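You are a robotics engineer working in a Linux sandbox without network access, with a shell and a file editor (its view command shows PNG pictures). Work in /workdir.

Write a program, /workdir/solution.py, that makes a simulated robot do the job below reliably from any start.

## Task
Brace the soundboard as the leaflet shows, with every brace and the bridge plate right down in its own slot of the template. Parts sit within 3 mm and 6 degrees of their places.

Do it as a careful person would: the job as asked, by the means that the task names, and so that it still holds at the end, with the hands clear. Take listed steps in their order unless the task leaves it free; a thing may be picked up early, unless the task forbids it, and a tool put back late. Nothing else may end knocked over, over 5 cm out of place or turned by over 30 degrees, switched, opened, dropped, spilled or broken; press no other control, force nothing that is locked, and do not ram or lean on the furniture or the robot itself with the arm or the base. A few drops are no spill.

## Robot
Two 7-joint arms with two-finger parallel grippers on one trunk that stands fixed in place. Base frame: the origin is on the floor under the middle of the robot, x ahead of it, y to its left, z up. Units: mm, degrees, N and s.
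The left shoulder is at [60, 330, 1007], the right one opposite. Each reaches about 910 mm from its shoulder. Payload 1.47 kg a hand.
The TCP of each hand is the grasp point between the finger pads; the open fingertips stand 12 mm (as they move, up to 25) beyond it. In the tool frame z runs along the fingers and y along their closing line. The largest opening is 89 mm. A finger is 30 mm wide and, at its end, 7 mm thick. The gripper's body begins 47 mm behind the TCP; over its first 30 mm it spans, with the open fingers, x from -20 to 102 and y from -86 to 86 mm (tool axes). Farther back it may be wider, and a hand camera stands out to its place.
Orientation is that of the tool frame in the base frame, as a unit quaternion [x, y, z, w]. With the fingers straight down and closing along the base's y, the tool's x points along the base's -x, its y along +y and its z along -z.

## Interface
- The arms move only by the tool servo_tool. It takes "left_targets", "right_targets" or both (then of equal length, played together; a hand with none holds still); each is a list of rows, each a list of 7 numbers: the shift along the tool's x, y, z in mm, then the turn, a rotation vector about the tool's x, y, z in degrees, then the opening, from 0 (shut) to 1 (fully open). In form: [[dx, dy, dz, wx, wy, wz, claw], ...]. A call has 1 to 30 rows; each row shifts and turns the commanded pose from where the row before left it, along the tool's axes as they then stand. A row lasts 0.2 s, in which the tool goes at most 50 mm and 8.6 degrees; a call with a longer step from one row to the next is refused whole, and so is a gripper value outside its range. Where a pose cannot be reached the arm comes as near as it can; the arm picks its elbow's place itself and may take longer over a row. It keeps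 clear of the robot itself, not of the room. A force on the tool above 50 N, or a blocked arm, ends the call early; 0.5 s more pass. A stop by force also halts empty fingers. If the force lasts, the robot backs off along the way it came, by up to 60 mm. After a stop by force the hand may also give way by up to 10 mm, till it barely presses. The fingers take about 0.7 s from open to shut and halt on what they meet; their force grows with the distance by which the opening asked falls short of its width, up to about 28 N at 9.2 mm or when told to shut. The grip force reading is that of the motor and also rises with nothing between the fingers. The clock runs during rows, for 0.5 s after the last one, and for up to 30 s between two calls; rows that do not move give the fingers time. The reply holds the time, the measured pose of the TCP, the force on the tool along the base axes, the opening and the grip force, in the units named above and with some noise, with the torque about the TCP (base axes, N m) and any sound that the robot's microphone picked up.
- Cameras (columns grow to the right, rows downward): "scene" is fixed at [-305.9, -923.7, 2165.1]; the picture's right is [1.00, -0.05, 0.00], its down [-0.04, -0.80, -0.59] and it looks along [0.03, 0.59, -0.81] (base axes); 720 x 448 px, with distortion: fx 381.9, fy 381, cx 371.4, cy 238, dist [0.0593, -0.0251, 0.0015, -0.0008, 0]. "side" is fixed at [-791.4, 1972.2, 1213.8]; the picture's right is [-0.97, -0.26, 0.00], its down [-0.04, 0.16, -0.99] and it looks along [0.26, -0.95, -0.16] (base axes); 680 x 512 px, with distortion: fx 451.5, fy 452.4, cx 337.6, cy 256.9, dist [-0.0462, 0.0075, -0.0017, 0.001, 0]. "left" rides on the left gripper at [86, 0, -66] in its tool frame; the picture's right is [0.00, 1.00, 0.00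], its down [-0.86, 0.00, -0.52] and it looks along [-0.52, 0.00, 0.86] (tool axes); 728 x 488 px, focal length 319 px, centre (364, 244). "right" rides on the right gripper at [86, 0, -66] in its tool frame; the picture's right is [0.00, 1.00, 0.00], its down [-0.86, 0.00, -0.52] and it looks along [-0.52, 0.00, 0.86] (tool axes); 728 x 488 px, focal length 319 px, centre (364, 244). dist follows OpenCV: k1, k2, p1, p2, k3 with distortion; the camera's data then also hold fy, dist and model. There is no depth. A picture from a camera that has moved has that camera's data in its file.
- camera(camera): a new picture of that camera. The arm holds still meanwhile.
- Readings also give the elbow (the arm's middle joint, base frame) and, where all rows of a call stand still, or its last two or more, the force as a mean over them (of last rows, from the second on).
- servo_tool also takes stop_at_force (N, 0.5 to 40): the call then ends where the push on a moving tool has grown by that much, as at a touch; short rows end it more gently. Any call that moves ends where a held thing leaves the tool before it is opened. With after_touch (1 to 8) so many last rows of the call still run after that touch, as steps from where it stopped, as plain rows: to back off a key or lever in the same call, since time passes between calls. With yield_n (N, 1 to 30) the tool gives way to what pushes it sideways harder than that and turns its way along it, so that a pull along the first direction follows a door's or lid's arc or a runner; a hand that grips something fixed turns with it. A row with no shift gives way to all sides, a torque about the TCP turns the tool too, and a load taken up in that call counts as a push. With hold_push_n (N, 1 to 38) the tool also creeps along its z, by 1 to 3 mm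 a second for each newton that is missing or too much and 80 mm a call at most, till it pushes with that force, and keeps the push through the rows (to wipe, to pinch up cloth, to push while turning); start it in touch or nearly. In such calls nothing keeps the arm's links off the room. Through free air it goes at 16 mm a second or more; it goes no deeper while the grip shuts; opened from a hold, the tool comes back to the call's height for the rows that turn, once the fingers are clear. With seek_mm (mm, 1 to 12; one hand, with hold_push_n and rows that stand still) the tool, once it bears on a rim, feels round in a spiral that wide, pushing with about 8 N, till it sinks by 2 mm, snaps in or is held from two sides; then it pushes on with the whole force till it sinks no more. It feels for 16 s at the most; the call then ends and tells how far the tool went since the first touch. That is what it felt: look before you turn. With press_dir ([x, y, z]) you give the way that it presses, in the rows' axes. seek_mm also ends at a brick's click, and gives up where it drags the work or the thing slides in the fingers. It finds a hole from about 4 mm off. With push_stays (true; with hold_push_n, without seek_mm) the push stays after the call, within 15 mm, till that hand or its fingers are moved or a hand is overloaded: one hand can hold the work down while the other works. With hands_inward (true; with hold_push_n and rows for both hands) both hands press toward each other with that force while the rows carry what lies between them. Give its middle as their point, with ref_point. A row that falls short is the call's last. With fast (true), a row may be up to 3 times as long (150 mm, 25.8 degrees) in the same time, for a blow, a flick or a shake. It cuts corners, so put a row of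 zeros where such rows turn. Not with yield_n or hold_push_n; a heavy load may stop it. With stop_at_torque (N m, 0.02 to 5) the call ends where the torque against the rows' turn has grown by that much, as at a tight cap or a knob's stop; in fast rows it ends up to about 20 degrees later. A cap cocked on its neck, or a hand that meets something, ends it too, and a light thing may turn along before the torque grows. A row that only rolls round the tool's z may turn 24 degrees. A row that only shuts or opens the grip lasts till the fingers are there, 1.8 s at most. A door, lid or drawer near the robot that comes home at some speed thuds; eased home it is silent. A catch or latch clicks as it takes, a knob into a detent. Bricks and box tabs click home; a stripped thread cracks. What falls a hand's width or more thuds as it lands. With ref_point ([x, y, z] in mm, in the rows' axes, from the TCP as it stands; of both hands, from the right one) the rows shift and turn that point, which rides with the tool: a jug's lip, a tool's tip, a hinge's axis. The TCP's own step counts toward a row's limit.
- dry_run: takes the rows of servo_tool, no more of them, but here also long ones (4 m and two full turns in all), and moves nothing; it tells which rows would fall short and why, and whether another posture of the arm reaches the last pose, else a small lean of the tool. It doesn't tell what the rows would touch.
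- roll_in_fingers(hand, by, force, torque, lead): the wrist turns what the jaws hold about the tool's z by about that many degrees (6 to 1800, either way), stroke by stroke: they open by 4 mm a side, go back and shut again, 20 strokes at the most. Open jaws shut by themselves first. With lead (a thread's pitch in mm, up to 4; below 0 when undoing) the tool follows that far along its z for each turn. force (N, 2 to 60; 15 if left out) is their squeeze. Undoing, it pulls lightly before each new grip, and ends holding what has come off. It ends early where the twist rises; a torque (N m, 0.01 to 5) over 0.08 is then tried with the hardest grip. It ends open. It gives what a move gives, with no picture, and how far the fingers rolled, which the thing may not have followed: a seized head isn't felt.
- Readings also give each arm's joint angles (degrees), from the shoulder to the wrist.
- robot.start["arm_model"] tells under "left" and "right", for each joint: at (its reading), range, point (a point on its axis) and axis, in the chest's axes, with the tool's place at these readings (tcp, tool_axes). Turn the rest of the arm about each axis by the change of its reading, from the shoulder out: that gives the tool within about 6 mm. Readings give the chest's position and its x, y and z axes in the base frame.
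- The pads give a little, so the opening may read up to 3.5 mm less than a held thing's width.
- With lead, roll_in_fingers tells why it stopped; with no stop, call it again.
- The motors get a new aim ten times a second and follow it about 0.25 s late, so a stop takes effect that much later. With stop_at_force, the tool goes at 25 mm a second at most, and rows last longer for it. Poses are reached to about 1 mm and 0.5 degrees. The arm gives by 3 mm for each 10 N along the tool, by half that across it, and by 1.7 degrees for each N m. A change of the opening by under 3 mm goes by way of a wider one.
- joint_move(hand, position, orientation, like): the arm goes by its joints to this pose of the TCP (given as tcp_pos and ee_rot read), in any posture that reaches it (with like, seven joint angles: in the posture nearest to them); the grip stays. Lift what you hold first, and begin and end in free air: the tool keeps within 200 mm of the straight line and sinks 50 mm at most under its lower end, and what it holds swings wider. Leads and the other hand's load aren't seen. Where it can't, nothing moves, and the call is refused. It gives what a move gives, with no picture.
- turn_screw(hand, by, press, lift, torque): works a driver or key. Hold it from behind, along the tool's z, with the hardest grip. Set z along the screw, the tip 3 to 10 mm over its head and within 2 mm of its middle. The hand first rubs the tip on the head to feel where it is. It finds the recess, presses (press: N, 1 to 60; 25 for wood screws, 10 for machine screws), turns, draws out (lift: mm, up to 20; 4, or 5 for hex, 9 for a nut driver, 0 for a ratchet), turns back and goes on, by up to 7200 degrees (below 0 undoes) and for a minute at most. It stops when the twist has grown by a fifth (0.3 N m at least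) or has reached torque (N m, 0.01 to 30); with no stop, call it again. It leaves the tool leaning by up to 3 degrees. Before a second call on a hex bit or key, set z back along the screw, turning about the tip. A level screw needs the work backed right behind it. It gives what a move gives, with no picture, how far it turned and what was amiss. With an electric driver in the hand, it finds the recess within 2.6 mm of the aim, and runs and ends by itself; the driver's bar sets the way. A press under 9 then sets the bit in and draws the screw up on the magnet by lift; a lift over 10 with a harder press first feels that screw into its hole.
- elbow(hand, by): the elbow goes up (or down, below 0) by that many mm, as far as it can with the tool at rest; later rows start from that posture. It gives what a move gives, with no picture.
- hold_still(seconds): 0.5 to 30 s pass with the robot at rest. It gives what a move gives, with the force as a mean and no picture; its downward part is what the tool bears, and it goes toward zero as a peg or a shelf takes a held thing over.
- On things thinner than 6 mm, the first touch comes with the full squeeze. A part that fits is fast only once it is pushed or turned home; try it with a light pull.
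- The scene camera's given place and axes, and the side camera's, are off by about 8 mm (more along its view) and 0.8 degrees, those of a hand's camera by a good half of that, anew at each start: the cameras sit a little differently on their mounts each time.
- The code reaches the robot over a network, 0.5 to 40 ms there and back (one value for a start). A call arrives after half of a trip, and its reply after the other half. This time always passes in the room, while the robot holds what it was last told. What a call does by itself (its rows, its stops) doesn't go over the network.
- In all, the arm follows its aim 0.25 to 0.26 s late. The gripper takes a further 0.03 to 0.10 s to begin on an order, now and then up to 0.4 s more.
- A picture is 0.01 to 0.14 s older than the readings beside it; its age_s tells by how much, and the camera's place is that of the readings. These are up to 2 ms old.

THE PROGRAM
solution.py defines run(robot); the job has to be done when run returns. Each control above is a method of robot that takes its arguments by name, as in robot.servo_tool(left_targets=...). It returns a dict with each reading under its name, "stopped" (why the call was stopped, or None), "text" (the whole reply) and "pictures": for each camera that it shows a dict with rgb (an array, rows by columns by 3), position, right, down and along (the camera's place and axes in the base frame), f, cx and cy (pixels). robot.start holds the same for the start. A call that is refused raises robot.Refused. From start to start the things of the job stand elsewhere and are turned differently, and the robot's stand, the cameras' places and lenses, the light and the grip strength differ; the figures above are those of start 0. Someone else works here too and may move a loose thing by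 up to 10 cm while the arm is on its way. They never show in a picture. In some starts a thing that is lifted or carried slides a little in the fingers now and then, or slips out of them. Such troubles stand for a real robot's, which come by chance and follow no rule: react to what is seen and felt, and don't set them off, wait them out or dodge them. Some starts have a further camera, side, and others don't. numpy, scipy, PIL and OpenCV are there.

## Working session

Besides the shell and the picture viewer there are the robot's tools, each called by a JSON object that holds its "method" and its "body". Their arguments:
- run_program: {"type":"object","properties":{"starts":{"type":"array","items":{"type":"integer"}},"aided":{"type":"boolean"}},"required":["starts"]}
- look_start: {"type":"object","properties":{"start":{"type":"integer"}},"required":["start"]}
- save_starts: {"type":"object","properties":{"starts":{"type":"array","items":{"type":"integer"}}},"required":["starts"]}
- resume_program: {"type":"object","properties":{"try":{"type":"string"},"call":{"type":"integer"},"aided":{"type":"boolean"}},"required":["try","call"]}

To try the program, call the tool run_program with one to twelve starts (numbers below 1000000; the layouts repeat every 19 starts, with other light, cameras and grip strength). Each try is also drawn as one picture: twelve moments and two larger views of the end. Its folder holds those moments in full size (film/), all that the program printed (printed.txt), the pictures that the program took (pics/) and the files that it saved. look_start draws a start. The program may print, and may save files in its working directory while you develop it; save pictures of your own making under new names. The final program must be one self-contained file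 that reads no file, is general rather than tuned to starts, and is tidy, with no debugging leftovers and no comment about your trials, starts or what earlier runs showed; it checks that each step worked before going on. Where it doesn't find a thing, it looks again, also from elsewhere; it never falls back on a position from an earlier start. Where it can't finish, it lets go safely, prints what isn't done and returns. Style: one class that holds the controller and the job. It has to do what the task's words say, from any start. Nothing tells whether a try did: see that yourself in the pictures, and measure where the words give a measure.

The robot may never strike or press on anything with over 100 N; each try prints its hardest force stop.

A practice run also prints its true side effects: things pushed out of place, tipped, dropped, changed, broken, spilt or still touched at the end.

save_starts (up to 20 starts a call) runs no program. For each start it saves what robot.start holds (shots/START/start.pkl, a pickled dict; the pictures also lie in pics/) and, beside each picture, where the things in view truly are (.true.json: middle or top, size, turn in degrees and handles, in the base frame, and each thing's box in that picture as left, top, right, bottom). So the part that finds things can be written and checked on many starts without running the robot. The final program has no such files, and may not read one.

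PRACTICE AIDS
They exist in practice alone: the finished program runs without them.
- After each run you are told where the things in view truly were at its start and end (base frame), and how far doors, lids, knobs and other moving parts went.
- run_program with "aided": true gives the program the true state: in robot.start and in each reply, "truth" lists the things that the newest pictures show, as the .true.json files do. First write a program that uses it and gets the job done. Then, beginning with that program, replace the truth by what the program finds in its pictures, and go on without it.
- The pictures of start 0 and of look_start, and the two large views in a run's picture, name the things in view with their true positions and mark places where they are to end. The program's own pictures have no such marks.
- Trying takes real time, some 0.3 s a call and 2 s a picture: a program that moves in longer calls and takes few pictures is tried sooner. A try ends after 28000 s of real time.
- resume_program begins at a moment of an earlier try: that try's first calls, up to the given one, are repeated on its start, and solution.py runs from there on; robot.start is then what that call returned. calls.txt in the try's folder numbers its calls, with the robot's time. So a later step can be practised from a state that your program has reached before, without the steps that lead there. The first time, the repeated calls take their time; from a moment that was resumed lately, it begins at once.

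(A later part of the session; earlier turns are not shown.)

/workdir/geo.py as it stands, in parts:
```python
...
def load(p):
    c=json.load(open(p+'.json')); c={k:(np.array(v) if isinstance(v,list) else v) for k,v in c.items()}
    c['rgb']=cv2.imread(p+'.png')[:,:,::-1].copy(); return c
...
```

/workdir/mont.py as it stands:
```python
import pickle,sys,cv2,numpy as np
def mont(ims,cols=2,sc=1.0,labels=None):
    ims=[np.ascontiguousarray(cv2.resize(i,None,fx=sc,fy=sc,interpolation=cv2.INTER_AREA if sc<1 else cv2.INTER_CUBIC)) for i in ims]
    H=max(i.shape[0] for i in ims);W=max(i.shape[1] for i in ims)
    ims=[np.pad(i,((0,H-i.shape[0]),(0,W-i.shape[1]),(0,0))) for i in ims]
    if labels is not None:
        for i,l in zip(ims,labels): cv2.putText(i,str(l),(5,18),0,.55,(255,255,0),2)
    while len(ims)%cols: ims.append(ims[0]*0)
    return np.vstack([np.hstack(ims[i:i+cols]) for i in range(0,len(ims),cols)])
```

```bash
cd /workdir && cat > jh.py <<'E'
import pickle,sys,numpy as np
np.set_printoptions(precision=0,suppress=True,linewidth=200)
s,c=pickle.load(open(sys.argv[1]+'/rec.pkl','rb'))
a,b=int(sys.argv[2]),int(sys.argv[3]); h=sys.argv[4]
from scipy.spatial.transform import Rotation as R
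for i,(n,k,r) in list(enumerate(c))[a-1:b]:
    if n=='dry_run': print(i+1,n,r['text'][:400].replace('\n',' | '))
    elif n in('servo_tool','joint_move') and (h+'_targets' in k or k.get('hand')==h):
        p=np.array(r[h+'_tcp_pos']); w=p-247*R.from_quat(r[h+'_ee_rot']).as_matrix()[:,2]-np.array([60,330 if h=='left' else -330,1007])
        print(i+1,n,p,'wrist r',int(np.hypot(*w[:2])),'az',int(np.degrees(np.arctan2(w[1],w[0]))),'z',int(w[2]),np.array(r[h+'_joint angles']),np.array(r[h+'_elbow']))
E
python3 jh.py runs/007_start2 1 35 right; python3 jh.py runs/007_start2 86 200 right;  python3 jh.py runs/007_start1 186 232 right; grep -c "joint move" runs/007_*/printed.txt; grep "ASTRAY" runs/007_start[34]/printed.txt | cut -c1-330
```

```text
2 servo_tool [633.  -9. 980.] wrist r 634 az 29 z 218 [ 61.  45. -54.  67.  36.  79. -78.] [ 210. -152. 1194.]
5 servo_tool [642. -89. 869.] wrist r 650 az 26 z 104 [ 59.  54. -54.  73.  31.  75. -82.] [ 230. -134. 1152.]
8 servo_tool [564. -61. 883.] wrist r 465 az 35 z 89 [104.  50. -77. 122.  63.  31.  -8.] [  53.  -96. 1187.]
11 servo_tool [565. -61. 934.] wrist r 466 az 35 z 140 [109.  49. -86. 120.  57.  38.  -4.] [  41. -104. 1196.]
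12 joint_move [588. -82. 934.] wrist r 583 az 25 z 174 [30. 24. -6. 92.  3. 65. 23.] [ 204. -253. 1258.]
13 servo_tool [588. -82. 863.] wrist r 583 az 25 z 102 [30. 28. -6. 97.  3. 55. 23.] [ 221. -242. 1243.]
16 servo_tool [638. -50. 862.] wrist r 643 az 25 z 102 [ 40.  41. -20.  77.  14.  64. 108.] [ 248. -195. 1197.]
19 servo_tool [609.  46. 923.] wrist r 671 az 42 z 145 [ 57.  48. -28.  61.  -2.  76. 131.] [ 214. -136. 1170.]
22 servo_tool [ 678. -369.  984.] wrist r 620 az -3 z 224 [ 16.  33. -28.  72.  15.  78.  78.] [ 258. -303. 1227.]
25 servo_tool [ 676. -524.  988.] wrist r 646 az -17 z 227 [ -1.  40. -28.  60.  18.  84.  64.] [ 284. -361. 1199.]
28 servo_tool [ 686. -520.  988.] wrist r 655 az -16 z 227 [ -17.   40.    0.   56.   -0.   84. -107.] [ 279. -395. 1196.]
31 servo_tool [ 686. -352.  987.] wrist r 627 az -2 z 227 [ -4.  32.   4.  69.  -2.  79. -91.] [ 263. -345. 1229.]
34 servo_tool [ 489. -609. 1017.] wrist r 510 az -33 z 257 [-18.   7. -16. 101.   2.  72. -34.] [ 136. -369. 1294.]
89 dry_run every row is in reach
90 servo_tool [ 640. -307.  833.] wrist r 631 az 2 z 67 [ 4. 39. -2. 83.  1. 70. -1.] [ 286. -318. 1203.]
93 servo_tool [ 640. -307.  798.] wrist r 631 az 2 z 33 [ 4. 42. -2. 84.  1. 66. -1.] [ 293. -316. 1189.]
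94 servo_tool [ 640. -307.  775.] wrist r 631 az 2 z 9 [ 4. 44. -2. 84.  1. 64. -1.] [ 300. -318. 1186.]
95 servo_tool [ 640. -307.  775.] wrist r 631 az 2 z 9 [ 4. 44. -2. 84.  1. 64. -1.] [ 300. -318. 1186.]
98 servo_tool [ 640. -305.  834.] wrist r 632 az 2 z 67 [ 4. 39. -2. 82.  1. 71. -1.] [ 286. -315. 1202.]
99 servo_tool [695.  -7. 833.] wrist r 663 az 25 z 67 [ 39.  50. -21.  70.  25.  52. 148.] [ 271. -182. 1156.]
102 servo_tool [695.  -5. 818.] wrist r 665 az 25 z 52 [ 39.  52. -20.  70.  26.  50. 148.] [ 272. -178. 1149.]
103 servo_tool [695.  -4. 803.] wrist r 667 az 25 z 38 [ 39.  53. -20.  70.  26.  50. 148.] [ 280. -178. 1143.]
104 servo_tool [696.  -3. 803.] wrist r 666 az 25 z 38 [ 39.  54. -20.  70.  26.  49. 148.] [ 280. -178. 1143.]
105 servo_tool [695.  -5. 796.] wrist r 662 az 25 z 30 [ 39.  53. -20.  72.  26.  47. 147.] [ 275. -177. 1142.]
106 servo_tool [695.  -5. 796.] wrist r 662 az 25 z 30 [ 39.  53. -20.  72.  26.  47. 147.] [ 275. -177. 1141.]
107 servo_tool [695.  -5. 827.] wrist r 663 az 25 z 61 [ 39.  51. -21.  71.  25.  51. 148.] [ 268. -177. 1155.]
108 servo_tool [705. -37. 875.] wrist r 714 az 23 z 114 [25. 69. -5. 25.  7. 88. 78.] [ 329. -212. 1065.]
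109 servo_tool [703. -38. 883.] wrist r 712 az 23 z 122 [25. 69. -5. 22.  7. 91. 78.] [ 329. -214. 1062.]
110 joint_move [717. -75. 931.] wrist r 663 az 20 z 167 [ 19.  43.   3.  63.  -2.  64. -23.] [ 286. -253. 1183.]
111 servo_tool [716. -76. 926.] wrist r 660 az 20 z 162 [ 19.  42.   3.  66.  -1.  62. -24.] [ 281. -251. 1190.]
114 servo_tool [630.  30. 928.] wrist r 653 az 32 z 166 [ 30.  40.   4.  68.  -4.  67. -11.] [ 256. -216. 1200.]
117 dry_run every row is in reach
118 servo_tool [ 698. -489.  833.] wrist r 631 az -14 z 71 [ -6.  40. -10.  84.  10.  51. -12.] [ 287. -366. 1198.]
121 servo_tool [ 698. -489.  800.] wrist r 631 az -14 z 38 [ -6.  44. -11.  85.  12.  47. -13.] [ 297. -363. 1183.]
122 servo_tool [ 698. -489.  776.] wrist r 632 az -14 z 14 [ -6.  46. -11.  85.  12.  44. -14.] [ 302. -366. 1175.]
123 servo_tool [ 698. -489.  776.] wrist r 632 az -14 z 14 [ -6.  46. -11.  85.  12.  44. -14.] [ 302. -366. 1175.]
126 servo_tool [ 699. -489.  817.] wrist r 633 az -14 z 55 [ -5.  42. -12.  84.  11.  49. -13.] [ 291. -362. 1192.]
127 servo_tool [670.  35. 820.] wrist r 688 az 31 z 58 [35. 55. -6. 60.  2. 60. 31.] [ 285. -179. 1134.]
130 servo_tool [671.  33. 799.] wrist r 688 az 31 z 37 [35. 56. -6. 61.  2. 57. 31.] [ 287. -178. 1123.]
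131 servo_tool [671.  34. 791.] wrist r 688 az 31 z 29 [35. 57. -6. 61.  2. 57. 31.] [ 289. -174. 1121.]
132 servo_tool [671.  33. 791.] wrist r 688 az 31 z 29 [35. 57. -6. 61.  2. 57. 31.] [ 287. -180. 1122.]
133 servo_tool [672.  34. 822.] wrist r 689 az 31 z 60 [35. 55. -6. 60.  2. 60. 31.] [ 285. -179. 1132.]
134 servo_tool [637. -19. 863.] wrist r 655 az 28 z 102 [32. 43. -5. 73.  3. 64. 26.] [ 264. -210. 1184.]
137 servo_tool [633.  75. 862.] wrist r 680 az 35 z 101 [38. 50. -4. 61.  3. 64. 34.] [ 266. -177. 1156.]
140 servo_tool [ 494. -611. 1017.] wrist r 516 az -32 z 257 [ -6.   9. -29. 100.   4.  73. -36.] [ 145. -366. 1291.]
141 dry_run every row is in reach
164 dry_run every row is in reach
188 dry_run every row is in reach
189 servo_tool [ 487. -376.  834.] wrist r 290 az -10 z 30 [ 86. -15. -87. 160.  36. -18. -46.] [ 109. -408. 1290.]
192 servo_tool [ 488. -374.  799.] wrist r 291 az -9 z -4 [ 109.  -24. -110.  159.   34.  -28.  -48.] [ 150. -441. 1266.]
193 servo_tool [ 488. -374.  774.] wrist r 291 az -10 z -29 [ 116.  -32. -118.  158.   33.  -35.  -50.] [ 178. -466. 1243.]
194 servo_tool [ 488. -374.  774.] wrist r 291 az -10 z -29 [ 116.  -32. -118.  158.   33.  -35.  -50.] [ 178. -466. 1243.]
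197 servo_tool [ 488. -376.  831.] wrist r 292 az -10 z 26 [ 90. -15. -91. 160.  34. -19. -44.] [ 109. -405. 1292.]
198 servo_tool [ 669. -126.  832.] wrist r 532 az 27 z 27 [175. -85. -92.  72.  61. -86. -96.] [ 355. -299. 1033.]
199 servo_tool [ 670. -128.  846.] wrist r 532 az 26 z 42 [175. -83. -92.  71.  62. -86. -97.] [ 355. -300. 1039.]
200 servo_tool [ 670. -128.  846.] wrist r 531 az 26 z 41 [176. -83. -92.  71.  62. -86. -97.] [ 355. -300. 1039.]
190 dry_run every row is in reach
191 servo_tool [ 439. -326.  835.] wrist r 259 az 5 z 42 [-34. -13.  33. 169. -18.  -8.  29.] [  56. -289. 1301.]
194 servo_tool [ 438. -326.  800.] wrist r 258 az 5 z 7 [-53.   9.  72. 164.  57. -26. -34.] [ 136. -349. 1292.]
195 servo_tool [ 438. -328.  776.] wrist r 257 az 4 z -17 [-46.  21.  63. 163.  53. -36. -35.] [ 182. -390. 1274.]
196 servo_tool [ 438. -328.  776.] wrist r 257 az 4 z -17 [-46.  21.  63. 163.  53. -36. -35.] [ 182. -390. 1274.]
199 servo_tool [ 437. -328.  833.] wrist r 256 az 5 z 39 [-29. -12.  39. 170.  17.  -9.   3.] [  57. -291. 1300.]
200 servo_tool [706.  42. 833.] wrist r 682 az 38 z 39 [-117.  -66.  130.   63.   22.   49.   54.] [ 224.  -96. 1093.]
203 servo_tool [706.  42. 805.] wrist r 681 az 38 z 12 [-117.  -69.  131.   63.   24.   47.   55.] [ 229.  -96. 1081.]
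204 servo_tool [707.  44. 796.] wrist r 683 az 38 z 3 [-118.  -69.  133.   62.   22.   46.   56.] [ 231.  -95. 1079.]
205 servo_tool [707.  44. 796.] wrist r 683 az 38 z 3 [-118.  -69.  133.   62.   22.   46.   56.] [ 231.  -95. 1079.]
206 servo_tool [706.  44. 827.] wrist r 682 az 38 z 34 [-118.  -66.  131.   63.   22.   49.   55.] [ 226.  -98. 1095.]
207 servo_tool [704.  42. 931.] wrist r 680 az 38 z 138 [-118.  -60.  127.   57.   21.   60.   52.] [ 221. -108. 1125.]
208 joint_move [662.  10. 931.] wrist r 692 az 29 z 170 [30. 54. -2. 43.  2. 84. 54.] [ 290. -195. 1138.]
209 servo_tool [661.   9. 841.] wrist r 690 az 29 z 80 [31. 54. -2. 58.  2. 69. 53.] [ 290. -194. 1139.]
212 servo_tool [681.  82. 841.] wrist r 682 az 33 z 73 [35. 54. -2. 62.  1. 50. 58.] [ 279. -180. 1138.]
215 dry_run every row is in reach
216 servo_tool [ 450. -360.  830.] wrist r 390 az -4 z 70 [  4.  -2.  -9. 144.   0.  37.  -1.] [ 103. -337. 1300.]
219 servo_tool [ 452. -360.  794.] wrist r 393 az -4 z 34 [  4.   4.  -9. 145.   2.  31.  -2.] [ 133. -334. 1295.]
220 servo_tool [ 452. -360.  769.] wrist r 394 az -4 z 9 [  4.   9.  -8. 145.   3.  27.  -4.] [ 156. -333. 1288.]
221 servo_tool [ 452. -360.  769.] wrist r 394 az -4 z 9 [  4.   9.  -8. 145.   3.  27.  -4.] [ 156. -333. 1288.]
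224 servo_tool [ 452. -360.  824.] wrist r 394 az -4 z 64 [  4.  -0.  -9. 144.   0.  37.  -1.] [ 112. -334. 1298.]
225 servo_tool [532.  42. 826.] wrist r 599 az 38 z 65 [32. 34.  7. 94. -6. 52. 17.] [ 230. -217. 1221.]
228 servo_tool [530.  42. 798.] wrist r 600 az 38 z 37 [32. 36.  7. 95. -6. 49. 17.] [ 238. -208. 1210.]
229 servo_tool [531.  42. 794.] wrist r 599 az 38 z 33 [32. 37.  7. 95. -6. 48. 17.] [ 239. -210. 1211.]
230 servo_tool [530.  42. 793.] wrist r 597 az 38 z 33 [32. 37.  7. 96. -6. 48. 17.] [ 240. -209. 1211.]
231 servo_tool [530.  42. 793.] wrist r 599 az 38 z 32 [32. 37.  7. 95. -6. 48. 17.] [ 239. -209. 1209.]
232 servo_tool [531.  42. 793.] wrist r 598 az 38 z 32 [32. 37.  7. 96. -6. 48. 17.] [ 242. -211. 1211.]
runs/007_start1/printed.txt:3
runs/007_start2/printed.txt:4
runs/007_start3/printed.txt:2
runs/007_start4/printed.txt:1
runs/007_start3/printed.txt:[258] ASTRAY [-13.55 -32.05  35.21  -3.78 -14.04 114.82] ['left hand out of reach, approached as far as the arm can: row 11 (row 11: the arm is stretched; short by 5.0 mm and 7.0 degrees)'] [41.3, 70.8, 11.1, 23.5, -10.8, 88.3, -69.6]
runs/007_start3/printed.txt:[259] ASTRAY [ 0.11  0.29 62.94 -0.1  -0.06 -0.16] ['left hand out of reach, approached as far as the arm can: row 1 (row 1: the arm is stretched; short by 25.0 mm and 0.0 degrees)'] [41.3, 68.4, 9.7, 26.2, -9.4, 88.1, -69.6]
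```

```bash
cd /workdir && grep -n "camera" runs/007_start1/calls.txt | sed -n '70,90p' | cut -c1-60; python3 - <<'E'
import pickle,cv2
from mont import *
ims=[];lab=[]
for d,ns in (('runs/007_start1',[369,372,375]),('runs/007_start2',[274,377,380])):
    start,calls=pickle.load(open(d+'/rec.pkl','rb'))
    for n in ns:
        ims.append(cv2.imdecode(list(calls[n-1][2]['pictures'].values())[0]['rgb'],1)); lab.append(n)
cv2.imwrite('v/a.png',mont(ims,2,1.,lab)[...,::-1])
E
```

```text
319:319 485.5 s camera
324:324 493.0 s camera
329:329 499.0 s camera
333:333 506.6 s camera
352:352 548.7 s camera
355:355 551.4 s camera
359:359 555.9 s camera
364:364 561.6 s camera
369:369 568.6 s camera
372:372 572.7 s camera
375:375 576.9 s camera
379:379 581.3 s camera
384:384 587.1 s camera
388:388 593.5 s camera
407:407 638.0 s camera
410:410 640.3 s camera
```

View /workdir/v/a.png

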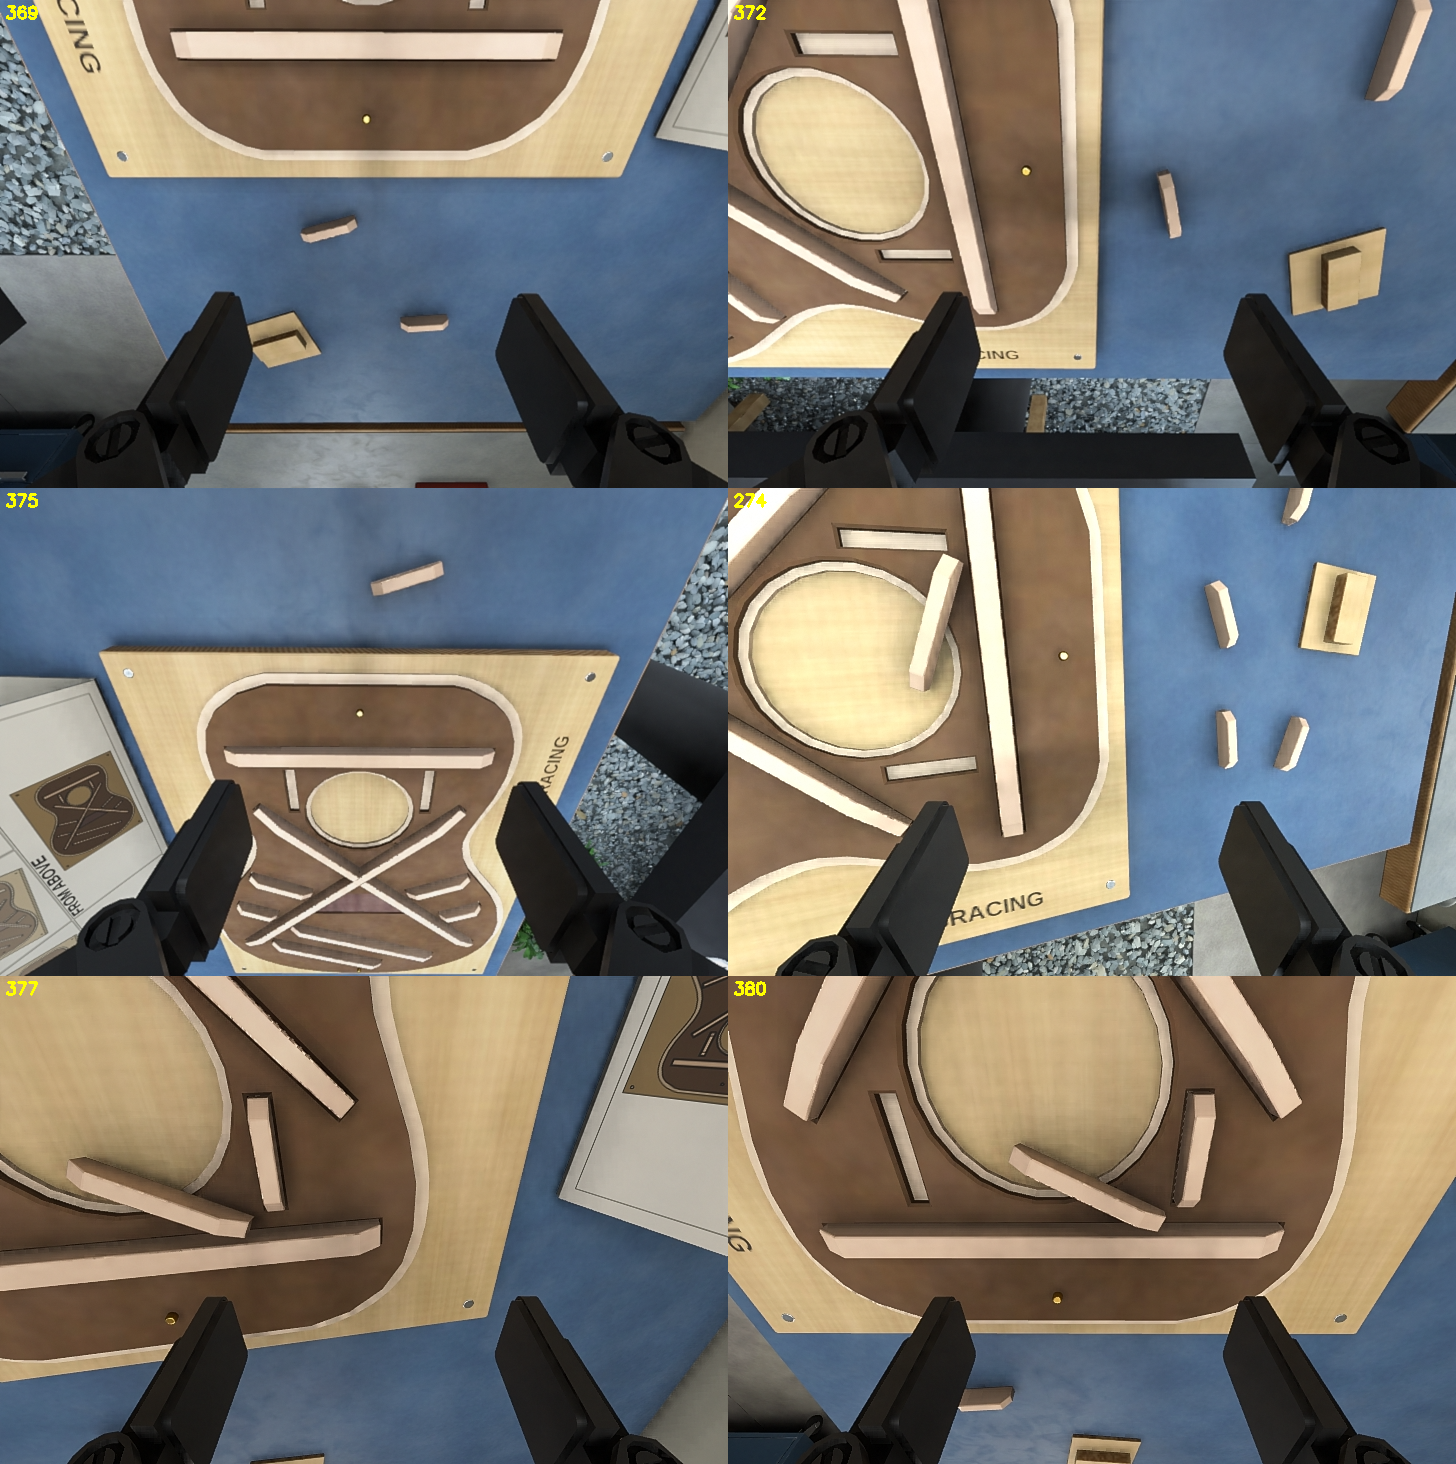

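```bash
cd /workdir && python3 - <<'E'
import pickle,cv2,numpy as np
from mont import *
ims=[];lab=[]
for d,ns in (('runs/007_start1',[375]),('runs/007_start2',[274,377]),('runs/006_start0',[131])):
    start,calls=pickle.load(open(d+'/rec.pkl','rb'))
    for n in ns:
        im=cv2.imdecode(list(calls[n-1][2]['pictures'].values())[0]['rgb'],1)
        f=cv2.GaussianBlur(im.astype(np.float32),(0,0),.8)+1; r,g,b=cv2.split(f)
        t=np.clip((b/g-.65)/.5*255,0,255).astype(np.uint8)
        p=np.clip(((r+b-2*g)/f.mean(2)+.25)/.5*255,0,255).astype(np.uint8)
        ims+=[im,cv2.applyColorMap(t,cv2.COLORMAP_JET)[...,::-1].copy(),cv2.applyColorMap(p,cv2.COLORMAP_JET)[...,::-1].copy()]; lab+=[n]*3
cv2.imwrite('v/a.png',mont(ims,3,.8,lab)[...,::-1])
E
```

```text
Traceback (most recent call last):
  File "<stdin>", line 7, in <module>
IndexError: list index out of range
```

View /workdir/v/a.png

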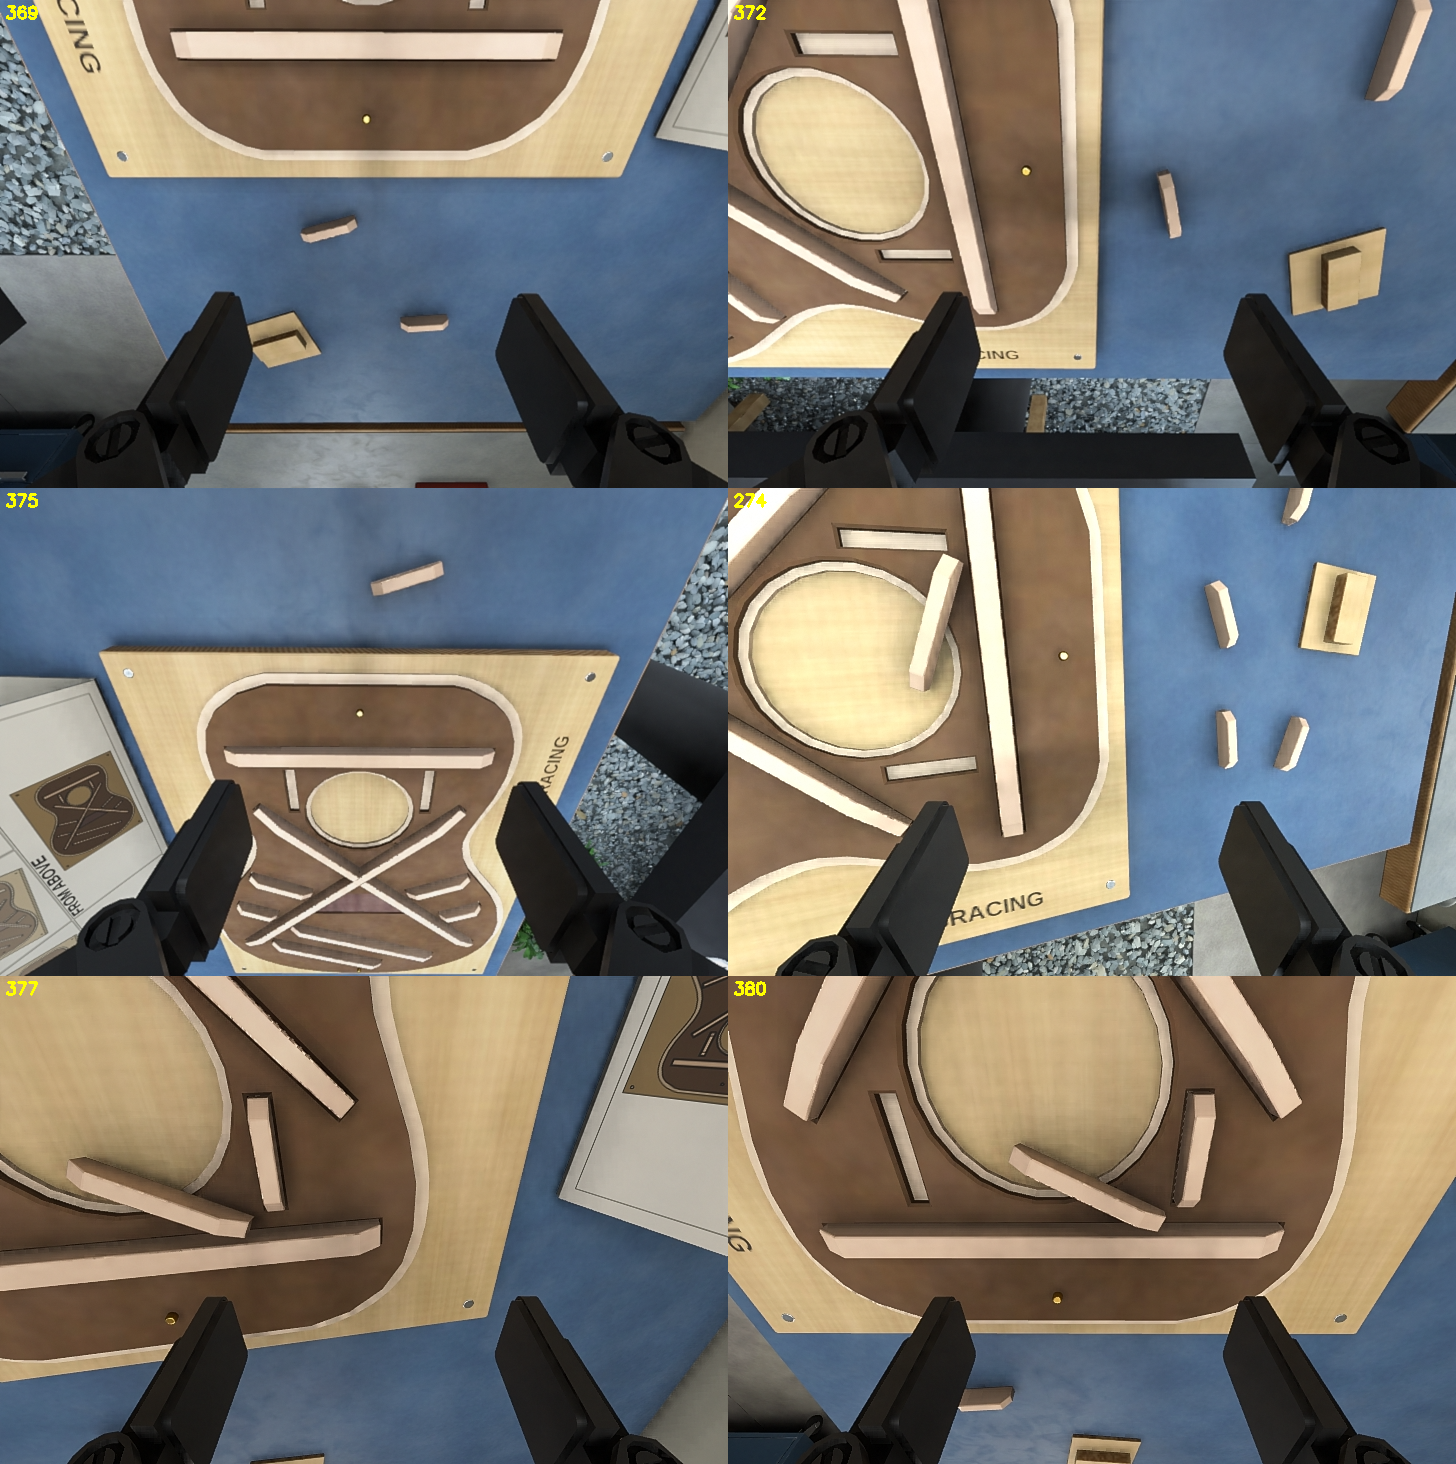

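```bash
cd /workdir && python3 - <<'E'
import pickle,cv2,numpy as np
from mont import *
ims=[];lab=[]
for d,ns in (('runs/007_start1',[375]),('runs/007_start2',[274,377]),('runs/006_start0',[133])):
    start,calls=pickle.load(open(d+'/rec.pkl','rb'))
    for n in ns:
        im=cv2.imdecode(list(calls[n-1][2]['pictures'].values())[0]['rgb'],1)
        f=cv2.GaussianBlur(im.astype(np.float32),(0,0),.8)+1; r,g,b=cv2.split(f)
        t=np.clip((b/g-.65)/.5*255,0,255).astype(np.uint8)
        p=np.clip(((r+b-2*g)/f.mean(2)+.25)/.5*255,0,255).astype(np.uint8)
        ims+=[im,cv2.applyColorMap(t,cv2.COLORMAP_JET)[...,::-1].copy(),cv2.applyColorMap(p,cv2.COLORMAP_JET)[...,::-1].copy()]; lab+=[n]*3
cv2.imwrite('v/a.png',mont(ims,3,.8,lab)[...,::-1])
E
```

```text
(no output)
```

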